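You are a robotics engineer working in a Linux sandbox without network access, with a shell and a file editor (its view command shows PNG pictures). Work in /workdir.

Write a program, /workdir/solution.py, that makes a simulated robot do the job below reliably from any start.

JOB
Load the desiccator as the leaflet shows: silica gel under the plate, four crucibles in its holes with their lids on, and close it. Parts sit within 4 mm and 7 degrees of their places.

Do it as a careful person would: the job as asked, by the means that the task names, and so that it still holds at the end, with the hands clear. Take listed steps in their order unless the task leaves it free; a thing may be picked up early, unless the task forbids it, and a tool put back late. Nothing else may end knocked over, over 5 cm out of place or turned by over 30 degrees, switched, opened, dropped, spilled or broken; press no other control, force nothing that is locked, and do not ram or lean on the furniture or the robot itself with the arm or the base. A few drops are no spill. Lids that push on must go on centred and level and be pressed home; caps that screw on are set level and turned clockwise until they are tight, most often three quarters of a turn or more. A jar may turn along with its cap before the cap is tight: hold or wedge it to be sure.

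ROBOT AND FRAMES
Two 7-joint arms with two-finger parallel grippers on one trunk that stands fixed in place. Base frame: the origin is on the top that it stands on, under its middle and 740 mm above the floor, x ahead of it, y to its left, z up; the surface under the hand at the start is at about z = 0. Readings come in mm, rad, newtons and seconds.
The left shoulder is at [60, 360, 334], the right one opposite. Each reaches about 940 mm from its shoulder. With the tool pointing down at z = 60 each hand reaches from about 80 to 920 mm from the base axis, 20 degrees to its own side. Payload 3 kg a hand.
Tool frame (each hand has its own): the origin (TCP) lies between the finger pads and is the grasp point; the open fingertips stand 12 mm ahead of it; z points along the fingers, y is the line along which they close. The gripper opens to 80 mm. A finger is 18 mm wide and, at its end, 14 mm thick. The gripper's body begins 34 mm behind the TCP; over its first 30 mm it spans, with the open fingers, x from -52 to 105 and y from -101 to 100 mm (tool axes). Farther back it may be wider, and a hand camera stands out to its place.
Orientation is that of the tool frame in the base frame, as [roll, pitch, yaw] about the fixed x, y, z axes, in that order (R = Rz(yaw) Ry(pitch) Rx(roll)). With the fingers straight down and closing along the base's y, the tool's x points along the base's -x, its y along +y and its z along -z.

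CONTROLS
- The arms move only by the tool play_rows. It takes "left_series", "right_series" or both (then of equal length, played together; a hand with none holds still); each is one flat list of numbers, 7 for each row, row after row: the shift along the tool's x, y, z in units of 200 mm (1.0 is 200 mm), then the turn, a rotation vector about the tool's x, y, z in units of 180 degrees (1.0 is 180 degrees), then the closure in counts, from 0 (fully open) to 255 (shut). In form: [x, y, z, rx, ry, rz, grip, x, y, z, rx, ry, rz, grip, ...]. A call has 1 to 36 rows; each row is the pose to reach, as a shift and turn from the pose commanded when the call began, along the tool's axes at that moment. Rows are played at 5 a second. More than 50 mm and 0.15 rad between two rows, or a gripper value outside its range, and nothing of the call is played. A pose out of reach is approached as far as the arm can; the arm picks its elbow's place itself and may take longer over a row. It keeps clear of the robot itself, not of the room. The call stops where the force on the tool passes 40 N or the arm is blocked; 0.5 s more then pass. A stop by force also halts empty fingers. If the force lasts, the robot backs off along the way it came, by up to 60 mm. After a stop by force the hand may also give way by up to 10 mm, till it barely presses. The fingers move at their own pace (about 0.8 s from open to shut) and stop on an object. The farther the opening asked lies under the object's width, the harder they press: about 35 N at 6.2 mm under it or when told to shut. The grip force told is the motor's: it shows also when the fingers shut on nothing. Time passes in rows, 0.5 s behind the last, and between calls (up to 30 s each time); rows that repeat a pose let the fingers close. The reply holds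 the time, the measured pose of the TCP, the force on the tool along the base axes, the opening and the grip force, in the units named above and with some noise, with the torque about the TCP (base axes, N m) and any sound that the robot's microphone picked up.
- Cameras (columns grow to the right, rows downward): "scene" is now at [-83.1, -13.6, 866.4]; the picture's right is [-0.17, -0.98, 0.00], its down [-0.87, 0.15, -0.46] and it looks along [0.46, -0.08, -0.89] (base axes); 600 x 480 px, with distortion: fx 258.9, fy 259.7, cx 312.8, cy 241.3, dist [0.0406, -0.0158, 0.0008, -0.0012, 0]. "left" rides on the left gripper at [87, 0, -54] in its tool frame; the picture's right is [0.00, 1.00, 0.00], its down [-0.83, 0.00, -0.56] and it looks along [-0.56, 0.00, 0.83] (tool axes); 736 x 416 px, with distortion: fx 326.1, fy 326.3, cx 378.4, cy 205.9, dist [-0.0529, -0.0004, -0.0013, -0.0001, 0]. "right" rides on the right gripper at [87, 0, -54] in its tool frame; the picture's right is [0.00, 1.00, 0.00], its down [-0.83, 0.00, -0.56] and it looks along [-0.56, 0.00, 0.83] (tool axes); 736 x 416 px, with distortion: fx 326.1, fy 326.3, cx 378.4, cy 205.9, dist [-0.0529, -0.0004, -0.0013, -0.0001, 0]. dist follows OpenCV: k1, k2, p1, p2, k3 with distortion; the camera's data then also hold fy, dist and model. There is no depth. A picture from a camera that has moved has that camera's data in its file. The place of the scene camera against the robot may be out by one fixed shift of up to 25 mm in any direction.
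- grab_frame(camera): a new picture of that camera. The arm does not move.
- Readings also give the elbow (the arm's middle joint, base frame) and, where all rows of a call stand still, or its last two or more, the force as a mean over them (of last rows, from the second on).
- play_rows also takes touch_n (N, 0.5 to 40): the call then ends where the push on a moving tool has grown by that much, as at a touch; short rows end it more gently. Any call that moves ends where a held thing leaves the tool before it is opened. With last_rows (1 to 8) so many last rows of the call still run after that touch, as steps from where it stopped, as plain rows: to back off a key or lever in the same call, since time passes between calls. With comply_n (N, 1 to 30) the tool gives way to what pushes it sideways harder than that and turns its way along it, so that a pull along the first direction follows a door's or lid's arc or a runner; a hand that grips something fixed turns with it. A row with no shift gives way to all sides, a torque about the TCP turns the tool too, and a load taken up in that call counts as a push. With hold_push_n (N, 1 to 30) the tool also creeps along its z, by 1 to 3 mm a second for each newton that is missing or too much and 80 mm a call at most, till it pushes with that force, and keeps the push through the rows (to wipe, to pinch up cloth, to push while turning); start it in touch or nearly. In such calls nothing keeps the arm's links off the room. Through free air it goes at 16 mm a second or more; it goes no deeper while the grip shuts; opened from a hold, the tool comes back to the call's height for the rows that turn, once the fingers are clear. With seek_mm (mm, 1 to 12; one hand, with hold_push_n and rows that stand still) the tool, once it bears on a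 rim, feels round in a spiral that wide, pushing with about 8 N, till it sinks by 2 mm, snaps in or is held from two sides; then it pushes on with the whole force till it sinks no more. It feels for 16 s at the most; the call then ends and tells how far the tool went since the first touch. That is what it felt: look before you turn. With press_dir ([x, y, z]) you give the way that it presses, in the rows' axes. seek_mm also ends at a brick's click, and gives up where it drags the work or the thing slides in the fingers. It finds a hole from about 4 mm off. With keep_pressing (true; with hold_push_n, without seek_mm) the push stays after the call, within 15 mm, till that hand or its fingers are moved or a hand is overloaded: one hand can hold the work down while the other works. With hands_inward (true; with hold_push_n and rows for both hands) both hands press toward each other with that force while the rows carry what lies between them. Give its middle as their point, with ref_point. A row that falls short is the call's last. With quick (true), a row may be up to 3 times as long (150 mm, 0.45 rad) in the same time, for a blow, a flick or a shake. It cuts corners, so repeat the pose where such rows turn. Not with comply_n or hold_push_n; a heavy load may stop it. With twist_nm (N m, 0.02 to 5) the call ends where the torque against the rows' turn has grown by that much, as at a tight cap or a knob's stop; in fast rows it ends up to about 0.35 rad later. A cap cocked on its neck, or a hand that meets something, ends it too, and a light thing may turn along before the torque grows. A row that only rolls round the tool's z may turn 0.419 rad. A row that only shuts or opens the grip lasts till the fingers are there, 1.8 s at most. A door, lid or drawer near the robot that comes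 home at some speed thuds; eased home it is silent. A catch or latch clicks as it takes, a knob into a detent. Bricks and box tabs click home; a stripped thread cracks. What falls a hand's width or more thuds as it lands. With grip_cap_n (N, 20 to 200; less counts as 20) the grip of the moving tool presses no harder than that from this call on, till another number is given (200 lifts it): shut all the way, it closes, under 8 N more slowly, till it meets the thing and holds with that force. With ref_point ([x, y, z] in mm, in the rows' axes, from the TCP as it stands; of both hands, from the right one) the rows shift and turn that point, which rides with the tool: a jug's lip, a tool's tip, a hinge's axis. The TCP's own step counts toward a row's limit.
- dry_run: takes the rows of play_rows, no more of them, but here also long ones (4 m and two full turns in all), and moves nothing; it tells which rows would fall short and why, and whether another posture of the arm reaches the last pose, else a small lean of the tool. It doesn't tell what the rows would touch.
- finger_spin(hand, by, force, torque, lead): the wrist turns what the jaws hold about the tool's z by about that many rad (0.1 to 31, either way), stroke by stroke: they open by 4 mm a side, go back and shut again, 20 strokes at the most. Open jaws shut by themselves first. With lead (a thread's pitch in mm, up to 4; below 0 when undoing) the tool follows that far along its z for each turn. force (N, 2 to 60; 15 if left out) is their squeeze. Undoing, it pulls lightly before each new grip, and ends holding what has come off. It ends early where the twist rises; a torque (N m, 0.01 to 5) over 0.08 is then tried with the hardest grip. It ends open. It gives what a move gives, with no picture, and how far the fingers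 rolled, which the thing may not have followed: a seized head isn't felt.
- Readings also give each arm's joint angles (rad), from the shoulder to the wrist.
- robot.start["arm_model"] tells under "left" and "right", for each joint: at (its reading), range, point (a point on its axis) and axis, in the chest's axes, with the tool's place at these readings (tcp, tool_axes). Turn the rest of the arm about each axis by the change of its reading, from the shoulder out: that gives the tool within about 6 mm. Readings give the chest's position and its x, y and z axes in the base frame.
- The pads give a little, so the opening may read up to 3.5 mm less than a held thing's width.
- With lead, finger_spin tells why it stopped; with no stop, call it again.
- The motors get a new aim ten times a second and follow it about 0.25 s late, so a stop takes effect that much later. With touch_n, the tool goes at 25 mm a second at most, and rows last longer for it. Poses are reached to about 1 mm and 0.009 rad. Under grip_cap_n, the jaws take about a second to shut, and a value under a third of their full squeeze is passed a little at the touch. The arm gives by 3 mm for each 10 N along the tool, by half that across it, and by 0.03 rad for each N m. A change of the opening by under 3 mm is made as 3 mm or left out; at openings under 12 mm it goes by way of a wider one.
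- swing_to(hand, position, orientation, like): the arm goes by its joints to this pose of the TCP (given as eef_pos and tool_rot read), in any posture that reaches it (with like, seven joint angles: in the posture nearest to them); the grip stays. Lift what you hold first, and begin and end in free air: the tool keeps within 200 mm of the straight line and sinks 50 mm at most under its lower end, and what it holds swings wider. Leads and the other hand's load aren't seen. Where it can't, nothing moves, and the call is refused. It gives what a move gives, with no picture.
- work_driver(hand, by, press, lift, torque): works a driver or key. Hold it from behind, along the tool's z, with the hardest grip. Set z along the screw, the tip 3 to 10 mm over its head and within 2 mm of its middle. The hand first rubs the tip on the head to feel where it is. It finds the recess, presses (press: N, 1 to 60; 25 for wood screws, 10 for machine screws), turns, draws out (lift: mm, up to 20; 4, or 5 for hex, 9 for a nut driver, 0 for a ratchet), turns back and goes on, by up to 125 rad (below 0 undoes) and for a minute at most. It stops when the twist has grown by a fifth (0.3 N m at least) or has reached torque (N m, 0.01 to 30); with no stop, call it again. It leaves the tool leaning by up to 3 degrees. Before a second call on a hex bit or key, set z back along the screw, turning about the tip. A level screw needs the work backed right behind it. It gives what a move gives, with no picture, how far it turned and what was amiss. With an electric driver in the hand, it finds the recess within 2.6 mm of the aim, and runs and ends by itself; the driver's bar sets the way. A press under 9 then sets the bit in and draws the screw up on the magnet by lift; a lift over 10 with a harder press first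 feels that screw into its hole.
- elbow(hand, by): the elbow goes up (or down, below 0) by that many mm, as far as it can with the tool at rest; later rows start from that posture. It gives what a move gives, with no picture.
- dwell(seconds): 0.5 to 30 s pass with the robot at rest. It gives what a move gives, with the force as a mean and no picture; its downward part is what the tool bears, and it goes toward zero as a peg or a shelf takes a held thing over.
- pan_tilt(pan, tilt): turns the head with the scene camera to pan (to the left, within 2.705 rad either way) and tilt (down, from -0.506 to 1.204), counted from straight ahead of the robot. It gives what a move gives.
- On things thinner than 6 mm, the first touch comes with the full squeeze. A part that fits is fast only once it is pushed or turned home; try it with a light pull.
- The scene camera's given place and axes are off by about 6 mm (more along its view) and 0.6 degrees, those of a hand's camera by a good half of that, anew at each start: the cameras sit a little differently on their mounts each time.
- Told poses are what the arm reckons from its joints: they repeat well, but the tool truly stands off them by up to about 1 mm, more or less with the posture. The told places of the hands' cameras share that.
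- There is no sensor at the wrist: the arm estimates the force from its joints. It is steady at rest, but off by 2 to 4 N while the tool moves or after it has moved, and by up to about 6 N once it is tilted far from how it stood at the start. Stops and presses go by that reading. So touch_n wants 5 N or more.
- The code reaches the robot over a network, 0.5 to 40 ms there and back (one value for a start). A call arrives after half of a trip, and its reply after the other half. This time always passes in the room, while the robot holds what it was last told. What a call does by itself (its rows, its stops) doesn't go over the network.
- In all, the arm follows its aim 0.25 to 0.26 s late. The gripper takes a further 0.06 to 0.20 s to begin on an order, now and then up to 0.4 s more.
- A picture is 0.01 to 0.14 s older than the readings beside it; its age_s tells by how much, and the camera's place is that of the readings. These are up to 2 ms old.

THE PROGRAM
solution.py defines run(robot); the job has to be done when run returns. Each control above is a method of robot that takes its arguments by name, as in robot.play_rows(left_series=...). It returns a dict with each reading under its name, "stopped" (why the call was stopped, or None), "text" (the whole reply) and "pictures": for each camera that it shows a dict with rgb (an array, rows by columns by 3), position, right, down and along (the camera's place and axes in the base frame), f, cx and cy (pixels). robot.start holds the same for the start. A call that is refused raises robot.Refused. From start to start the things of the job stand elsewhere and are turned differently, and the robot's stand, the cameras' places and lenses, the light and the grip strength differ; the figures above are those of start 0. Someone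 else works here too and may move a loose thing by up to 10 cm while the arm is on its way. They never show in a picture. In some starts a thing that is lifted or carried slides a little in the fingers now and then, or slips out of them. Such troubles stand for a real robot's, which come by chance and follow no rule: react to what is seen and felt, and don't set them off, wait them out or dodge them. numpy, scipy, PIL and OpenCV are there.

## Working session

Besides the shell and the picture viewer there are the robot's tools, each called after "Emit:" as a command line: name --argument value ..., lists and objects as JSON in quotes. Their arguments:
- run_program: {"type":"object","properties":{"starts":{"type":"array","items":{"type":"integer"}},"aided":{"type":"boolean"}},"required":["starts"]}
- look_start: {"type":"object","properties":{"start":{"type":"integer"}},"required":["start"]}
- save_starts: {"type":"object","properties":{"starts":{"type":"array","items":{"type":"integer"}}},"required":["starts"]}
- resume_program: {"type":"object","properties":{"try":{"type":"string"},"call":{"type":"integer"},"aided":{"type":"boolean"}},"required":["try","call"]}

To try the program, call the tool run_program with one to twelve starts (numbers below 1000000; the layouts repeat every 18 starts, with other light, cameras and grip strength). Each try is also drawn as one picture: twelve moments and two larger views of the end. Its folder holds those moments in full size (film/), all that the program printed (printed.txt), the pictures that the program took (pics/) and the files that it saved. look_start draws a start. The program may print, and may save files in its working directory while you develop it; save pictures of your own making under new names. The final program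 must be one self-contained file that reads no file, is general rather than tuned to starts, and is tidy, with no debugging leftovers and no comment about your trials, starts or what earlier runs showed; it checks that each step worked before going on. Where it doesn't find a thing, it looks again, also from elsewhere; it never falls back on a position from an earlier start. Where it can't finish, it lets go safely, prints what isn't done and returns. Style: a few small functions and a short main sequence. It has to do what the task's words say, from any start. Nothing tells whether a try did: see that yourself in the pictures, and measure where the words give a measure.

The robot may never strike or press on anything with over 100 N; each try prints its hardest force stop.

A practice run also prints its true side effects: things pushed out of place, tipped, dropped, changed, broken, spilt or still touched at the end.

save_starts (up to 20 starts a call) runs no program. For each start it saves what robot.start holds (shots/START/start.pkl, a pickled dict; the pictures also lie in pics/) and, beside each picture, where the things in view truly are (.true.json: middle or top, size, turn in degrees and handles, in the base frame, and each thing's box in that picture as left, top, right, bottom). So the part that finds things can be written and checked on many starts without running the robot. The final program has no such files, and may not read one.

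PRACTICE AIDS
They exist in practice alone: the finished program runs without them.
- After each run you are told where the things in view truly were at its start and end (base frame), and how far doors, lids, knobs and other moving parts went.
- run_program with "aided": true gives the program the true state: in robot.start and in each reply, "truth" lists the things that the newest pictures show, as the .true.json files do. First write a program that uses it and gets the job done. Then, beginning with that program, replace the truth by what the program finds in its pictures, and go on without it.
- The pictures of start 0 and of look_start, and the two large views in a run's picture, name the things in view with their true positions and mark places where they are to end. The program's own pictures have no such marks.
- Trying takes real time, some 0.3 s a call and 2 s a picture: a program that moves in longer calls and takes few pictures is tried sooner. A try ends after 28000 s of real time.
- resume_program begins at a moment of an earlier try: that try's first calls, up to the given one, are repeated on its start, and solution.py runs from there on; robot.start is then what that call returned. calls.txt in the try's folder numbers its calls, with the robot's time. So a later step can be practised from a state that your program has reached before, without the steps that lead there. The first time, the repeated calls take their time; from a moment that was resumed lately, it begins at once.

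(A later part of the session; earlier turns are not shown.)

View /tmp/m0.png

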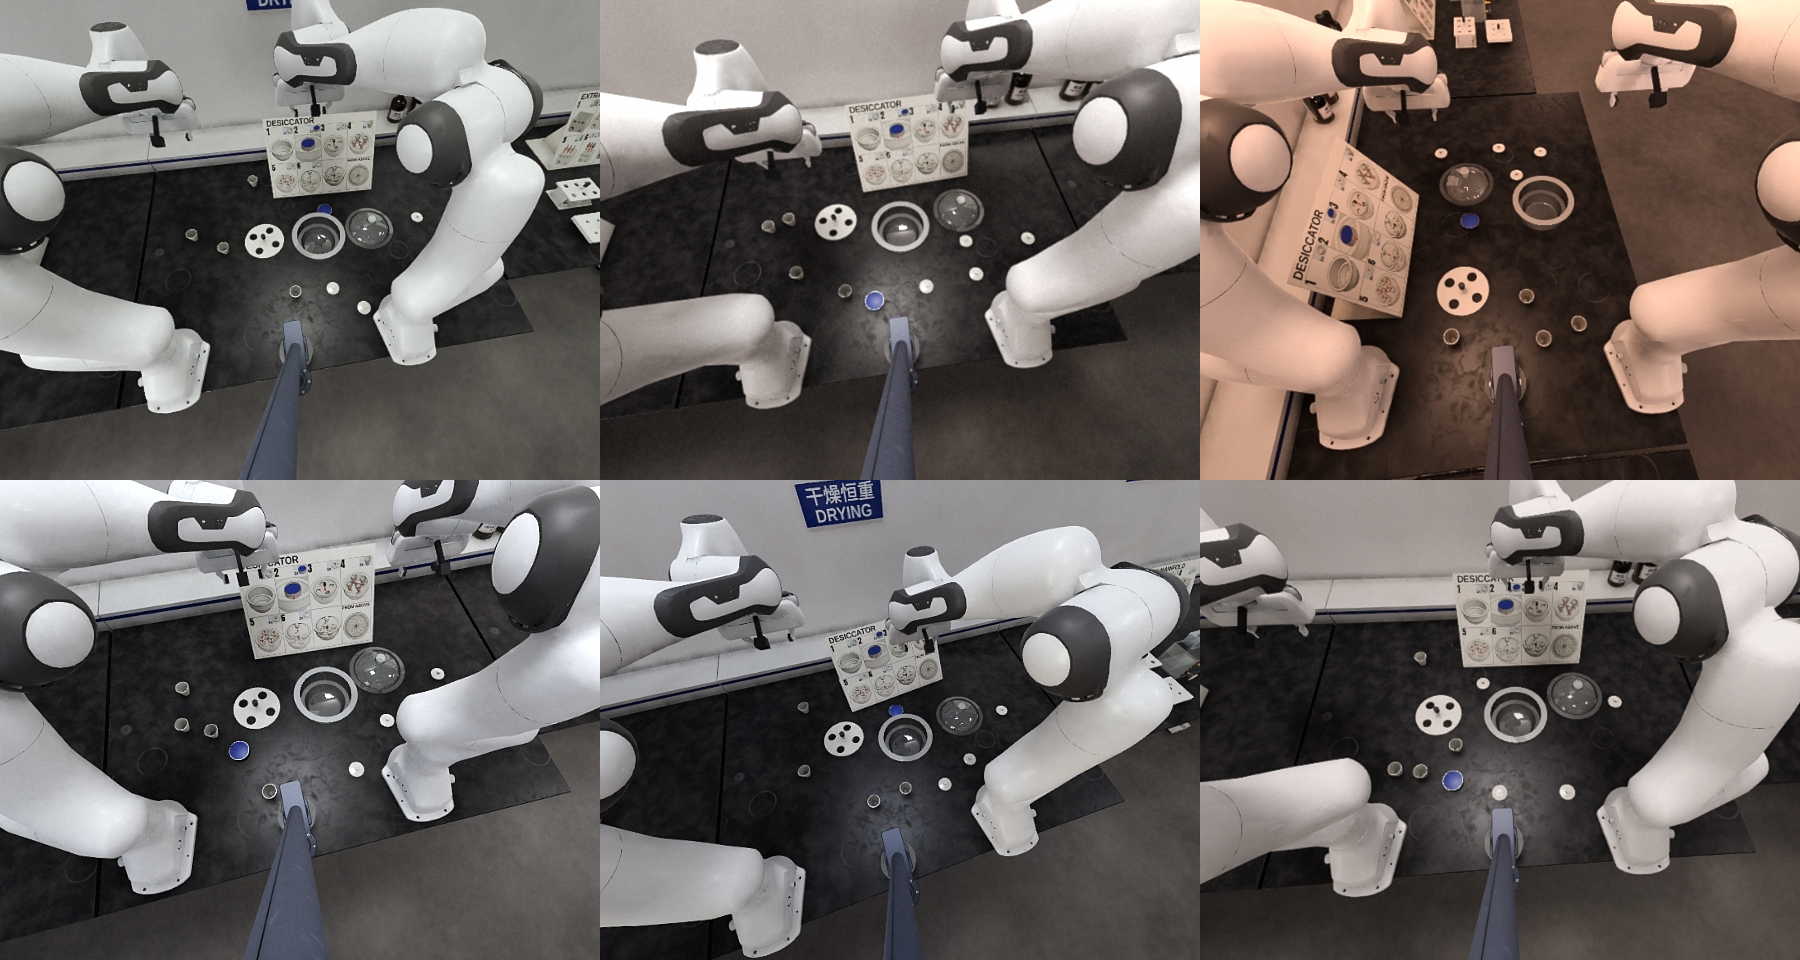

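View /tmp/m1.png

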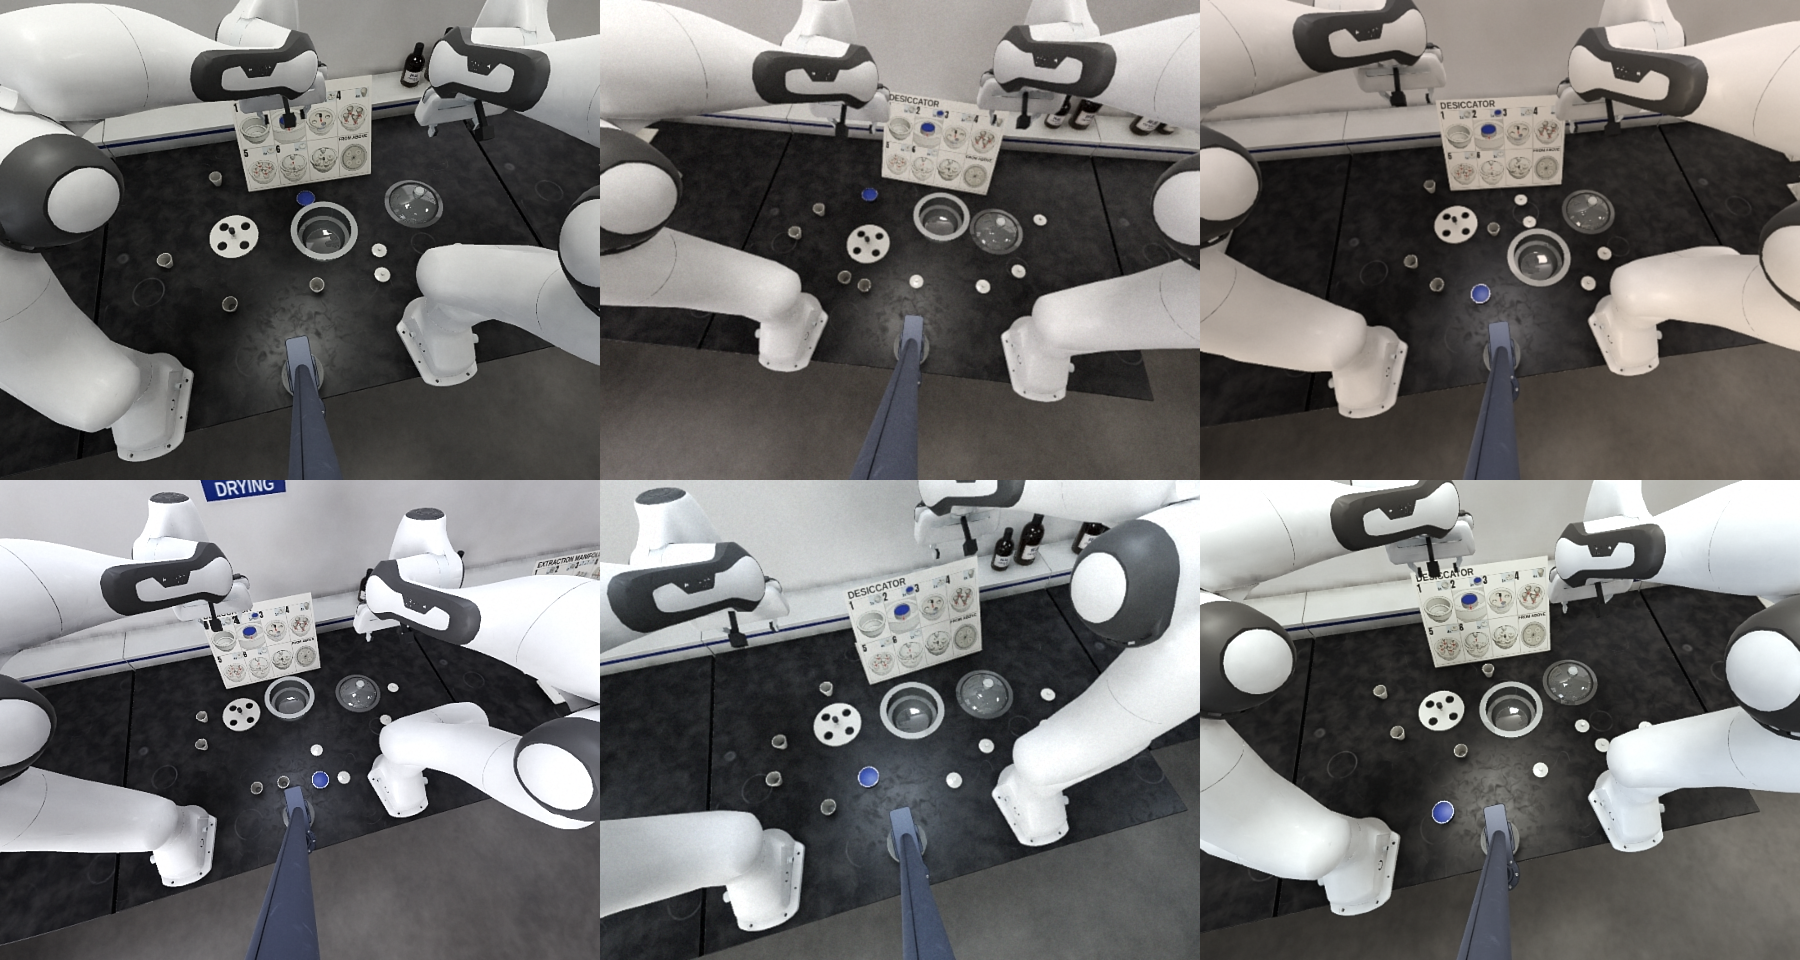

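View /tmp/m2.png

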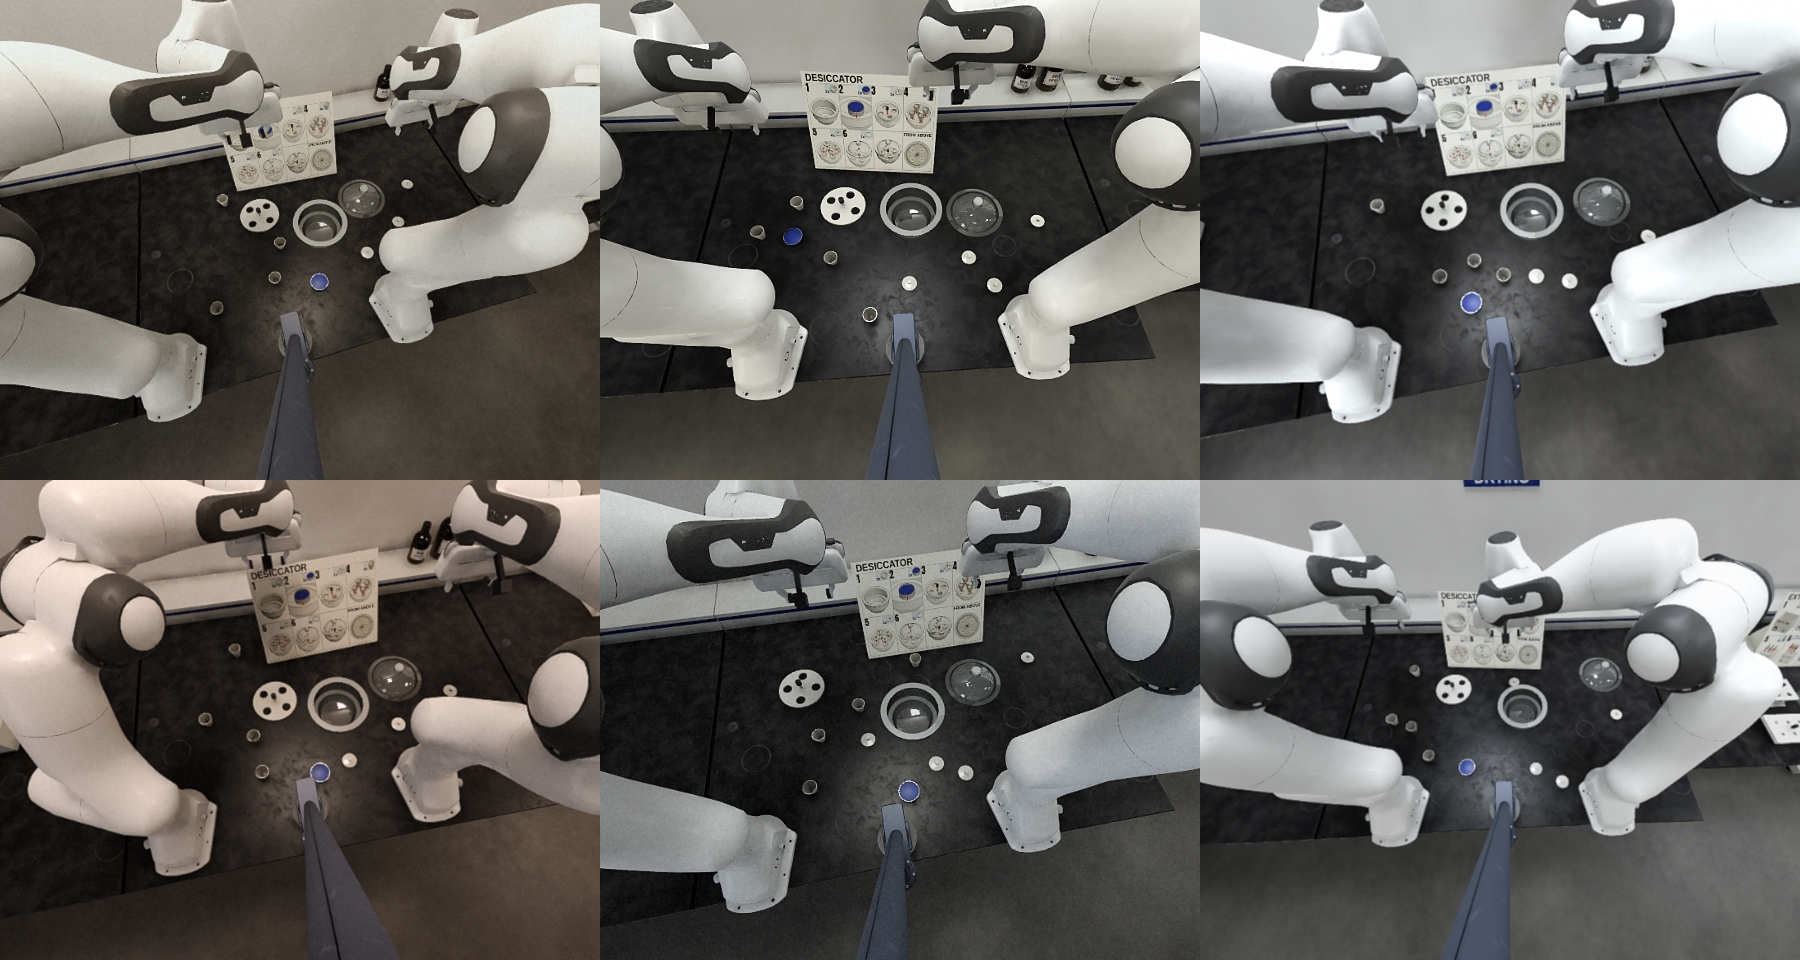

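Emit:
look_start --start 2

```text
clock: 0.0
left_eef_pos: [645.3, 183.9, 296.8]
left_tool_rot: [-3.142, 0.0, -3.141]
left_force: [0.0, 0.0, 0.0]
left_wrist_torque: [0.0, 0.0, 0.0]
left_grip_width: 80.1
left_grip_force: 0.2
left_joint angles: [0.216, 0.22, 0.082, 1.876, -0.021, 1.045, 0.305]
left_elbow: [203.8, 321.1, 625.0]
right_eef_pos: [547.6, -355.9, 385.9]
right_tool_rot: [-3.141, 0.0, 3.14]
right_force: [0.0, 0.0, 0.0]
right_wrist_torque: [0.0, 0.0, 0.0]
right_grip_width: 80.1
right_grip_force: 0.1
right_joint angles: [0.012, -0.216, -0.003, 2.171, 0.0, 1.187, 0.01]
right_elbow: [72.8, -359.9, 660.2]
chest position: [0.0, 0.1, 334.0]
chest axes: [[1.0, -0.0004, 0.0], [0.0004, 1.0, 0.0], [0.0, 0.0, 1.0]]
head pan, tilt: [-0.093, 1.066]
pictures: runs/002_start2/pics/000_scene.png, runs/002_start2/pics/000_right.png, runs/002_start2/pics/000_left.png
```

View /workdir/runs/002_start2/pics/000_scene.png

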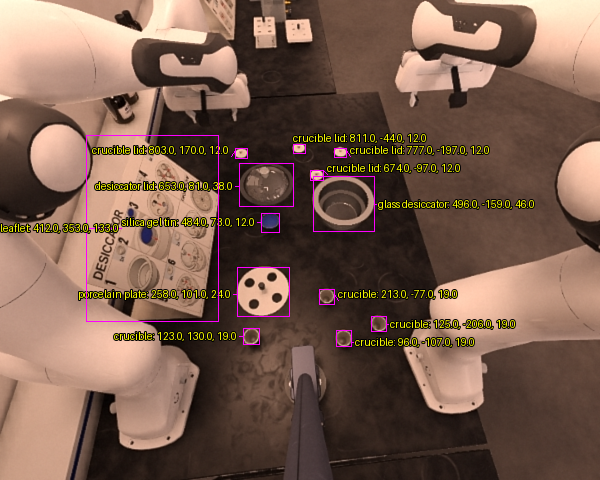

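View /workdir/runs/002_start2/pics/000_left.png

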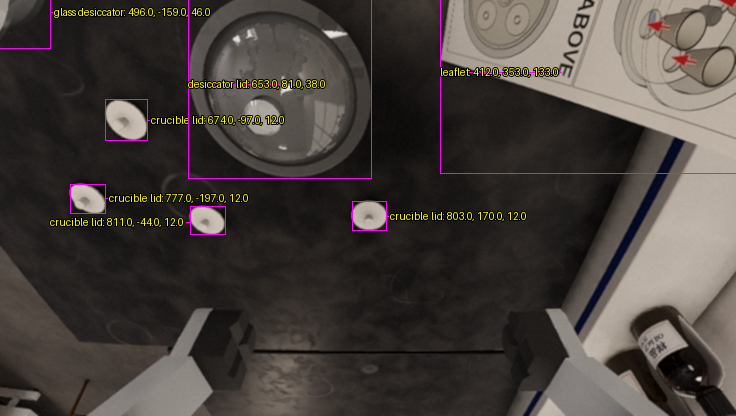

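```bash
mkdir -p /workdir/dev && cd /workdir && cat > dev/base0.py <<'E'
import numpy as np, pickle, time, os
from scipy.spatial.transform import Rotation as Rot, Slerp

def down(yaw, pitch=0.0):
    # yaw: direction (deg) in which the camera looks; pitch: lean of the fingers that way
    return Rot.from_euler('z', yaw, degrees=True).as_matrix() @ Rot.from_euler('y', -pitch, degrees=True).as_matrix() @ np.diag([-1., 1, -1])

class X:
    def __init__(s, robot):
        s.r = robot; s.last = dict(robot.start); s.grip = {'left': 0, 'right': 0}; s.log = []
    def pose(s, h):
        return np.array(s.last[h + '_eef_pos']), Rot.from_euler('xyz', s.last[h + '_tool_rot']).as_matrix()
    def rows(s, h, p, R, step=40., turn=.13, grip=None, hold=0):
        p0, R0 = s.pose(h)
        R = R0 if R is None else R
        d = R0.T @ (np.array(p, float) - p0); w = Rot.from_matrix(R0.T @ R).as_rotvec()
        n = int(max(1, np.ceil(np.linalg.norm(d) / step), np.ceil(np.linalg.norm(w) / turn)))
        if grip is not None: s.grip[h] = grip
        out = []
        for i in list(range(1, n + 1)) + [n] * hold:
            out += list(d * i / n / 200) + list(w * i / n / np.pi) + [s.grip[h]]
        return [float(v) for v in out]
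    def keep(s, rep, tag=''):
        s.last.update({k: v for k, v in rep.items() if k != 'pictures'})
        s.log.append((tag, rep))
        return rep
    def move(s, h, p, R=None, step=40., turn=.13, grip=None, hold=0, **kw):
        t = time.time()
        rep = s.keep(s.r.play_rows(**{h + '_series': s.rows(h, p, R, step, turn, grip, hold)}, **kw), 'move')
        print('move', h, np.round(p, 1), '->', rep[h + '_eef_pos'], rep[h + '_tool_rot'], 'F', rep[h+'_force'], 'w', rep[h+'_grip_width'], rep[h+'_grip_force'], 'stop', rep['stopped'], 'pics', list(rep.get('pictures', {})), 'clock', rep['clock'], 'real %.1f' % (time.time() - t))
        return rep
    def shot(s, cam, tag=''):
        t = time.time()
        rep = s.keep(s.r.grab_frame(camera=cam), tag or cam)
        print('shot', cam, tag, 'real %.1f' % (time.time() - t))
        return rep
    def save(s):
        pickle.dump(s.log, open('log.pkl', 'wb'))
E
cat dev/base0.py > solution.py; cat >> solution.py <<'E'

def run(robot):
    x = X(robot)
    print(os.getcwd(), os.listdir('.'), os.path.exists('/workdir/dev'))
    print([a for a in dir(robot) if not a.startswith('_')])
    print(robot.start['truth'])
    rep = x.move('right', [400, -130, 300], down(0))
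    print(rep['text']); print(rep.keys())
    rep = x.shot('right'); print(rep['text']); print(rep.keys())
    rep = robot.dry_run(right_series=x.rows('right', [98, -243, 60], None, step=400)); print(rep)
    rep = robot.dry_run(left_series=x.rows('left', [98, -243, 60], None, step=400)); print(rep)
    x.move('right', [330, -130, 190], down(0)); x.shot('right', 'bowl')
    x.move('right', [290, -130, 230], down(0, -20)); x.shot('right', 'bowl2')
    x.move('right', [390, -343, 160], down(0)); x.shot('right', 'dlid')
    x.move('right', [417, -547, 160], down(0))
    x.move('right', [417, -547, 60], down(0)); x.shot('right', 'clid')
    x.move('right', [417, -547, 30], down(0)); x.shot('right', 'clid2')
    x.move('right', [400, -547, 130], down(0))
    x.move('left', [400, 69, 300], down(0))
    x.move('left', [400, 69, 120], down(0)); x.shot('left', 'plate')
    x.move('left', [465, 332, 120], down(0))
    x.move('left', [465, 332, 65], down(0)); x.shot('left', 'cruc')
    x.move('left', [465, 332, 200], down(0))
    x.move('left', [400, 200, 200], down(-100, 45)); x.shot('left', 'side')
    x.move('left', [350, 100, 200], down(-150, 55)); x.shot('left', 'side2')
    x.shot('scene')
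    x.save()
E
```

```text
(no output)
```

Emit:
run_program --starts '[0]' --aided true

```text
start 0: the program ran to its end; ended at 25 s after 28 calls; force stops 0; side effects: none; picture: runs/003_start0/film.png
truly, at the start (base frame, mm): glass desiccator middle [354.0, -130.0, 46.0], turned 90.0 degrees; silica gel tin middle [500.0, -183.0, 12.0], turned -169.0 degrees; porcelain plate middle [409.0, 69.0, 24.0], turned 16.0 degrees; crucible middle [465.0, 332.0, 19.0], turned -85.0 degrees; crucible lid middle [98.0, -243.0, 12.0], turned -106.0 degrees; crucible middle [182.0, -22.0, 19.0], turned 146.0 degrees; crucible lid middle [181.0, -153.0, 12.0], turned 132.0 degrees; crucible middle [696.0, 93.0, 19.0], turned -38.0 degrees; crucible lid middle [417.0, -547.0, 12.0], turned 61.0 degrees; crucible middle [390.0, 217.0, 19.0], turned 111.0 degrees; desiccator lid middle [401.0, -343.0, 38.0], turned 82.0 degrees; leaflet middle [694.0, -199.0, 133.0], turned -93.0 degrees
truly, at the end (base frame, mm): glass desiccator middle [354.0, -130.0, 46.0], turned 90.0 degrees; silica gel tin middle [500.0, -183.0, 12.0], turned -169.0 degrees; porcelain plate middle [409.0, 69.0, 24.0], turned 16.0 degrees; crucible middle [465.0, 332.0, 19.0], turned -85.0 degrees; crucible lid middle [98.0, -243.0, 12.0], turned -106.0 degrees; crucible middle [182.0, -22.0, 19.0], turned 146.0 degrees; crucible lid middle [181.0, -153.0, 12.0], turned 132.0 degrees; crucible middle [696.0, 93.0, 19.0], turned -38.0 degrees; crucible lid middle [417.0, -547.0, 12.0], turned 61.0 degrees; crucible middle [390.0, 217.0, 19.0], turned 111.0 degrees; crucible lid middle [204.0, -535.0, 12.0], turned -67.0 degrees; desiccator lid middle [401.0, -343.0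, 38.0], turned 82.0 degrees
d', 'centre': [401.0, -343.0, 38.0], 'size': [184.0, 184.0, 75.0], 'yaw': 82.0, 'tilt': 0, 'foot_top_z': [0.0, 75.0]}, {'name': 'leaflet', 'centre': [694.0, -199.0, 133.0], 'size': [420.0, 193.0, 265.0], 'yaw': -93.0, 'tilt': 0, 'foot_top_z': [0.0, 265.0]}], 'pictures': {}}
move right [ 330 -130  190] -> [329.5, -129.9, 190.9] [-3.141, -0.007, -3.141] F [1.0, -0.3, 0.1] w 80.0 0.1 stop None pics [] clock 3.5 real 0.7
shot right bowl real 0.6
move right [ 290 -130  230] -> [289.9, -130.2, 230.4] [-3.142, -0.344, -3.141] F [1.8, -0.8, -1.3] w 80.0 0.1 stop None pics [] clock 4.6 real 0.6
shot right bowl2 real 0.6
move right [ 390 -343  160] -> [389.2, -343.5, 159.1] [3.138, -0.006, 3.138] F [-0.8, -1.8, 0.1] w 80.0 0.0 stop None pics [] clock 6.5 real 1.0
shot right dlid real 0.8
move right [ 417 -547  160] -> [418.7, -546.8, 160.5] [-3.138, 0.003, -3.142] F [1.7, -0.8, -0.3] w 80.0 0.0 stop None pics [] clock 8.4 real 1.0
move right [ 417 -547   60] -> [416.4, -546.5, 60.5] [3.14, 0.0, -3.136] F [-0.2, -0.4, 0.1] w 80.0 0.0 stop None pics [] clock 9.6 real 0.6
shot right clid real 0.6
move right [ 417 -547   30] -> [416.9, -546.7, 29.4] [3.142, 0.002, 3.136] F [1.7, -1.3, 0.0] w 80.0 0.0 stop None pics [] clock 10.3 real 0.4
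shot right clid2 real 0.5
move right [ 400 -547  130] -> [400.6, -547.6, 130.6] [-3.14, -0.002, -3.137] F [0.7, -2.1, 0.2] w 80.0 0.0 stop None pics [] clock 11.6 real 0.7
move left [400  69 300] -> [399.4, 69.2, 300.0] [3.14, 0.002, -3.14] F [0.6, 1.8, 0.8] w 80.0 0.1 stop None pics [] clock 13.7 real 1.3
move left [400  69 120] -> [400.0, 67.8, 120.1] [3.141, 0.0, 3.142] F [0.1, 0.0, 1.6] w 80.0 0.1 stop None pics [] clock 15.4 real 0.8
shot left plate real 0.6
move left [465 332 120] -> [465.3, 332.8, 119.4] [-3.138, -0.002, 3.139] F [0.1, 0.8, 0.7] w 80.0 0.0 stop None pics [] clock 17.5 real 1.1
move left [465 332  65] -> [465.1, 332.6, 64.6] [-3.138, -0.002, 3.14] F [-0.4, 1.1, -0.6] w 80.0 0.0 stop None pics [] clock 18.5 real 0.7
shot left cruc real 0.5
move left [465 332 200] -> [464.3, 331.0, 201.0] [3.136, 0.002, 3.14] F [-1.7, 0.9, 0.5] w 80.0 0.0 stop None pics [] clock 19.8 real 0.7
move left [400 200 200] -> [400.6, 199.1, 199.3] [-3.141, 0.787, 1.4] F [-0.6, 1.4, -0.5] w 80.0 0.2 stop None pics [] clock 23.3 real 1.8
shot left side real 1.4
move left [350 100 200] -> [349.8, 100.1, 199.4] [3.14, 0.958, 0.518] F [0.2, 0.3, 0.5] w 80.0 0.0 stop None pics [] clock 25.3 real 1.1
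shot left side2 real 1.0
shot scene  real 0.6
```

```bash
cd /workdir; ls -R runs/003_start0 | head -70; cut -c1-900 runs/003_start0/printed.txt | head -70; head -20 runs/003_start0/calls.txt | cut -c1-200
```

```text
runs/003_start0:
calls.txt
film
film.png
log.pkl
pics
printed.txt
solution.py

runs/003_start0/film:
00_0s.png
01_7s.png
02_7s.png
03_12s.png
04_12s.png
05_18s.png
06_18s.png
07_23s.png
08_23s.png
09_25s.png
10_25s.png
11_25s.png

runs/003_start0/pics:
000_left.json
000_left.png
000_right.json
000_right.png
000_scene.json
000_scene.png
002_right.json
002_right.png
006_right.json
006_right.png
008_right.json
008_right.png
011_right.json
011_right.png
014_right.json
014_right.png
016_right.json
016_right.png
021_left.json
021_left.png
025_left.json
025_left.png
029_left.json
029_left.png
031_left.json
031_left.png
032_scene.json
032_scene.png
/workdir/runs/003_start0 ['.link', 'solution.py', 'printed.txt', 'pics'] True
['Refused', 'start']
[{'name': 'glass desiccator', 'centre': [354.0, -130.0, 46.0], 'size': [186.0, 186.0, 92.0], 'yaw': 90.0, 'tilt': 0, 'foot_top_z': [0.0, 92.0]}, {'name': 'silica gel tin', 'centre': [500.0, -183.0, 12.0], 'size': [58.0, 58.0, 23.0], 'yaw': -169.0, 'tilt': 0, 'foot_top_z': [0.0, 23.0]}, {'name': 'porcelain plate', 'centre': [409.0, 69.0, 24.0], 'size': [148.0, 148.0, 47.0], 'yaw': 16.0, 'tilt': 0, 'foot_top_z': [0.0, 47.0]}, {'name': 'crucible', 'centre': [465.0, 332.0, 19.0], 'size': [39.0, 39.0, 37.0], 'yaw': -85.0, 'tilt': 0, 'foot_top_z': [0.0, 37.0]}, {'name': 'crucible lid', 'centre': [98.0, -243.0, 12.0], 'size': [44.0, 44.0, 24.0], 'yaw': -106.0, 'tilt': 0, 'foot_top_z': [0.0, 24.0]}, {'name': 'crucible', 'centre': [182.0, -22.0, 19.0], 'size': [39.0, 39.0, 37.0], 'yaw': 146.0, 'tilt': 0, 'foot_top_z': [0.0, 37.0]},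 {'name': 'crucible lid', 'centre': [181.0, -153.0, 12.0], 'size':
move right [ 400 -130  300] -> [399.9, -130.5, 299.5] [3.141, 0.005, 3.141] F [-0.2, -0.8, -0.4] w 80.0 0.1 stop None pics [] clock 1.9 real 1.0
clock: 1.9
left_eef_pos: [629.2, 280.1, 324.4]
left_tool_rot: [3.141, 0.0, 3.142]
left_force: [-1.0, 2.0, 1.1]
left_wrist_torque: [-0.22, -0.14, 0.0]
left_grip_width: 80.0
left_grip_force: 0.1
left_joint angles: [0.084, 0.087, 0.058, 1.979, -0.005, 1.075, 0.143]
left_elbow: [169.0, 346.0, 642.0]
right_eef_pos: [399.9, -130.5, 299.5]
right_tool_rot: [3.141, 0.005, 3.141]
right_force: [-0.2, -0.8, -0.4]
right_wrist_torque: [0.31, -0.12, 0.05]
right_grip_width: 80.0
right_grip_force: 0.1
right_joint angles: [0.387, -0.389, 0.202, 2.56, 0.091, 0.962, 0.524]
right_elbow: [11.9, -362.1, 657.0]
right joints allow a turn about the tool's z of: [2.094, -5.061]
chest position: [-0.0, 0.0, 334.0]
chest axes: [[1.0, -0.0001, 0.0], [0.0001, 1.0, 0.0], [0.0, 0.0, 1.0]]
head pan, tilt: [-0.175, 1.089]
dict_keys(['stopped', 'text', 'clock', 'left_eef_pos', 'left_tool_rot', 'left_force', 'left_wrist_torque', 'left_grip_width', 'left_grip_force', 'left_joint angles', 'left_elbow', 'right_eef_pos', 'right_tool_rot', 'right_force', 'right_wrist_torque', 'right_grip_width', 'right_grip_force', 'right_joint angles', 'right_elbow', "right joints allow a turn about the tool's z of", 'chest position', 'chest axes', 'head pan, tilt', 'truth', 'pictures'])
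shot right  real 0.6
taken
dict_keys(['stopped', 'text', 'taken', 'truth', 'pictures'])
{'stopped': None, 'text': 'right hand would fall short: row 2 (row 2: joint 2, 4 at its end (1 is at the shoulder); short by 194.0 mm and 0.0 rad; no clear posture reaches the last pose from here)', 'right hand would fall short': 'row 2 (row 2: joint 2, 4 at its end (1 is at the shoulder); short by 194.0 mm and 0.0 rad; no clear posture reaches the last pose from here)', 'truth': [{'name': 'glass desiccator', 'centre': [354.0, -130.0, 46.0], 'size': [186.0, 186.0, 92.0], 'yaw': 90.0, 'tilt': 0, 'foot_top_z': [0.0, 92.0]}, {'name': 'silica gel tin', 'centre': [500.0, -183.0, 12.0], 'size': [58.0, 58.0, 23.0], 'yaw': -169.0, 'tilt': 0, 'foot_top_z': [0.0, 23.0]}, {'name': 'porcelain plate', 'centre': [409.0, 69.0, 24.0], 'size': [148.0, 148.0, 47.0], 'yaw': 16.0, 'tilt': 0, 'foot_top_z': [0.0, 47.0]}, {'name': 'crucible', 'centre': [465.0, 332.0, 19.0], 'size': [39.0, 39.0, 37.0], 'yaw': -
{'stopped': None, 'text': "left hand would fall short: row 2 (row 2: the arm would meet the robot's body; short by 83.0 mm and 0.0 rad; no clear posture reaches the last pose from here)", 'left hand would fall short': "row 2 (row 2: the arm would meet the robot's body; short by 83.0 mm and 0.0 rad; no clear posture reaches the last pose from here)", 'truth': [{'name': 'glass desiccator', 'centre': [354.0, -130.0, 46.0], 'size': [186.0, 186.0, 92.0], 'yaw': 90.0, 'tilt': 0, 'foot_top_z': [0.0, 92.0]}, {'name': 'silica gel tin', 'centre': [500.0, -183.0, 12.0], 'size': [58.0, 58.0, 23.0], 'yaw': -169.0, 'tilt': 0, 'foot_top_z': [0.0, 23.0]}, {'name': 'porcelain plate', 'centre': [409.0, 69.0, 24.0], 'size': [148.0, 148.0, 47.0], 'yaw': 16.0, 'tilt': 0, 'foot_top_z': [0.0, 47.0]}, {'name': 'crucible', 'centre':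 [465.0, 332.0, 19.0], 'size': [39.0, 39.0, 37.0], 'yaw': -85.0, 'tilt': 0, 'foot
move right [ 330 -130  190] -> [329.5, -129.9, 190.9] [-3.141, -0.007, -3.141] F [1.0, -0.3, 0.1] w 80.0 0.1 stop None pics [] clock 3.5 real 0.7
shot right bowl real 0.6
move right [ 290 -130  230] -> [289.9, -130.2, 230.4] [-3.142, -0.344, -3.141] F [1.8, -0.8, -1.3] w 80.0 0.1 stop None pics [] clock 4.6 real 0.6
shot right bowl2 real 0.6
move right [ 390 -343  160] -> [389.2, -343.5, 159.1] [3.138, -0.006, 3.138] F [-0.8, -1.8, 0.1] w 80.0 0.0 stop None pics [] clock 6.5 real 1.0
shot right dlid real 0.8
move right [ 417 -547  160] -> [418.7, -546.8, 160.5] [-3.138, 0.003, -3.142] F [1.7, -0.8, -0.3] w 80.0 0.0 stop None pics [] clock 8.4 real 1.0
move right [ 417 -547   60] -> [416.4, -546.5, 60.5] [3.14, 0.0, -3.136] F [-0.2, -0.4, 0.1] w 80.0 0.0 stop None pics [] clock 9.6 real 0.6
shot right clid real 0.6
move right [ 417 -547   30] -> [416.9, -546.7, 29.4] [3.142, 0.002, 3.136] F [1.7, -1.3, 0.0] w 80.0 0.0 stop None pics [] clock 10.3 real 0.4
shot right clid2 real 0.5
move right [ 400 -547  130] -> [400.6, -547.6, 130.6] [-3.14, -0.002, -3.137] F [0.7, -2.1, 0.2] w 80.0 0.0 stop None pics [] clock 11.6 real 0.7
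move left [400  69 300] -> [399.4, 69.2, 300.0] [3.14, 0.002, -3.14] F [0.6, 1.8, 0.8] w 80.0 0.1 stop None pics [] clock 13.7 real 1.3
move left [400  69 120] -> [400.0, 67.8, 120.1] [3.141, 0.0, 3.142] F [0.1, 0.0, 1.6] w 80.0 0.1 stop None pics [] clock 15.4 real 0.8
shot left plate real 0.6
move left [465 332 120] -> [465.3, 332.8, 119.4] [-3.138, -0.002, 3.139] F [0.1, 0.8, 0.7] w 80.0 0.0 stop None pics [] clock 17.5 real 1.1
move left [465 332  65] -> [465.1, 332.6, 64.6] [-3.138, -0.002, 3.14] F [-0.4, 1.1, -0.6] w 80.0 0.0 stop None pics [] clock 18.5 real 0.7
shot left cruc real 0.5
move left [465 332 200] -> [464.3, 331.0, 201.0] [3.136, 0.002, 3.14] F [-1.7, 0.9, 0.5] w 80.0 0.0 stop None pics [] clock 19.8 real 0.7
move left [400 200 200] -> [400.6, 199.1, 199.3] [-3.141, 0.787, 1.4] F [-0.6, 1.4, -0.5] w 80.0 0.2 stop None pics [] clock 23.3 real 1.8
shot left side real 1.4
move left [350 100 200] -> [349.8, 100.1, 199.4] [3.14, 0.958, 0.518] F [0.2, 0.3, 0.5] w 80.0 0.0 stop None pics [] clock 25.3 real 1.1
shot left side2 real 1.0
shot scene  real 0.6
1 1.9 s play_rows
2 2.0 s grab_frame
3 2.0 s dry_run
4 2.0 s dry_run
5 3.5 s play_rows
6 3.5 s grab_frame
7 4.6 s play_rows
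8 4.6 s grab_frame
9 6.5 s play_rows
10 6.6 s grab_frame
11 8.4 s play_rows
12 9.6 s play_rows
13 9.6 s grab_frame
14 10.3 s play_rows
15 10.3 s grab_frame
16 11.6 s play_rows
17 13.7 s play_rows
18 15.4 s play_rows
19 15.4 s grab_frame
20 17.5 s play_rows
```

View /workdir/runs/003_start0/film.png

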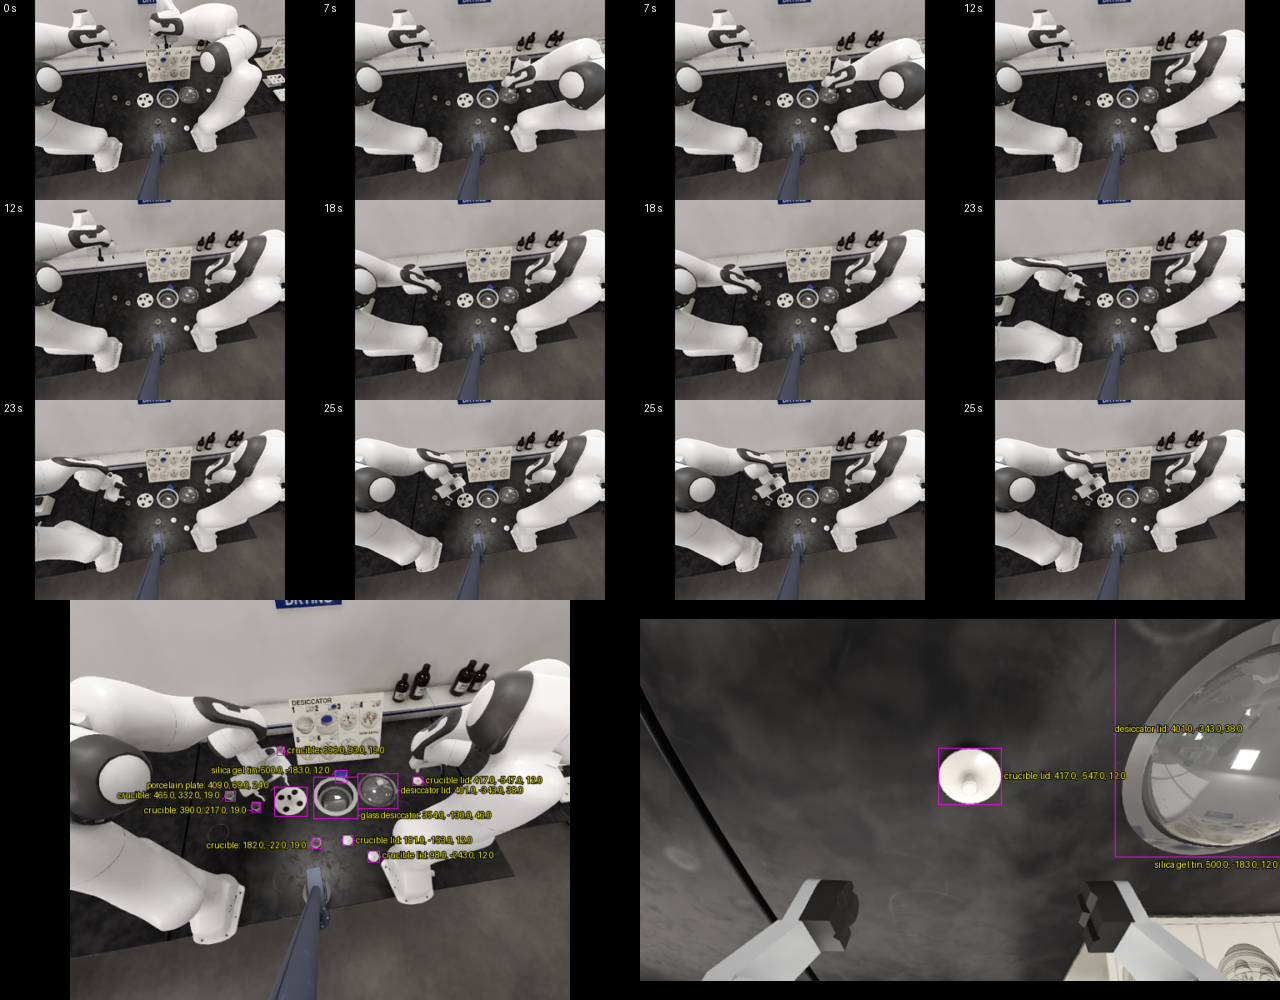

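```bash
cd /workdir; cat > dev/mont.py <<'E'
import sys
from PIL import Image, ImageDraw
def mont(files, out, cols=2, scale=1.0, rot=False, crop=None):
    ims=[Image.open(f).convert('RGB') for f in files]
    if crop: ims=[i.crop(crop) for i in ims]
    if rot: ims=[i.rotate(180) for i in ims]
    ims=[i.resize((int(i.width*scale),int(i.height*scale)),Image.LANCZOS) for i in ims]
    w=max(i.width for i in ims); h=max(i.height for i in ims)
    M=Image.new('RGB',(w*cols,h*((len(ims)+cols-1)//cols)))
    for k,(i,f) in enumerate(zip(ims,files)):
        ImageDraw.Draw(i).text((3,3),f.split('/')[-1],fill=(255,255,0))
        M.paste(i,((k%cols)*w,(k//cols)*h))
    M.save(out)
if __name__=='__main__':
    mont(sys.argv[4:], sys.argv[1], int(sys.argv[2]), float(sys.argv[3]))
E
P=runs/003_start0/pics; python3 dev/mont.py /tmp/a.png 2 1.2 $P/006_right.png $P/008_right.png $P/011_right.png $P/014_right.png $P/016_right.png $P/021_left.png;  python3 dev/mont.py /tmp/b.png 2 1.2 $P/025_left.png $P/029_left.png $P/031_left.png $P/002_right.png
```

```text
(no output)
```

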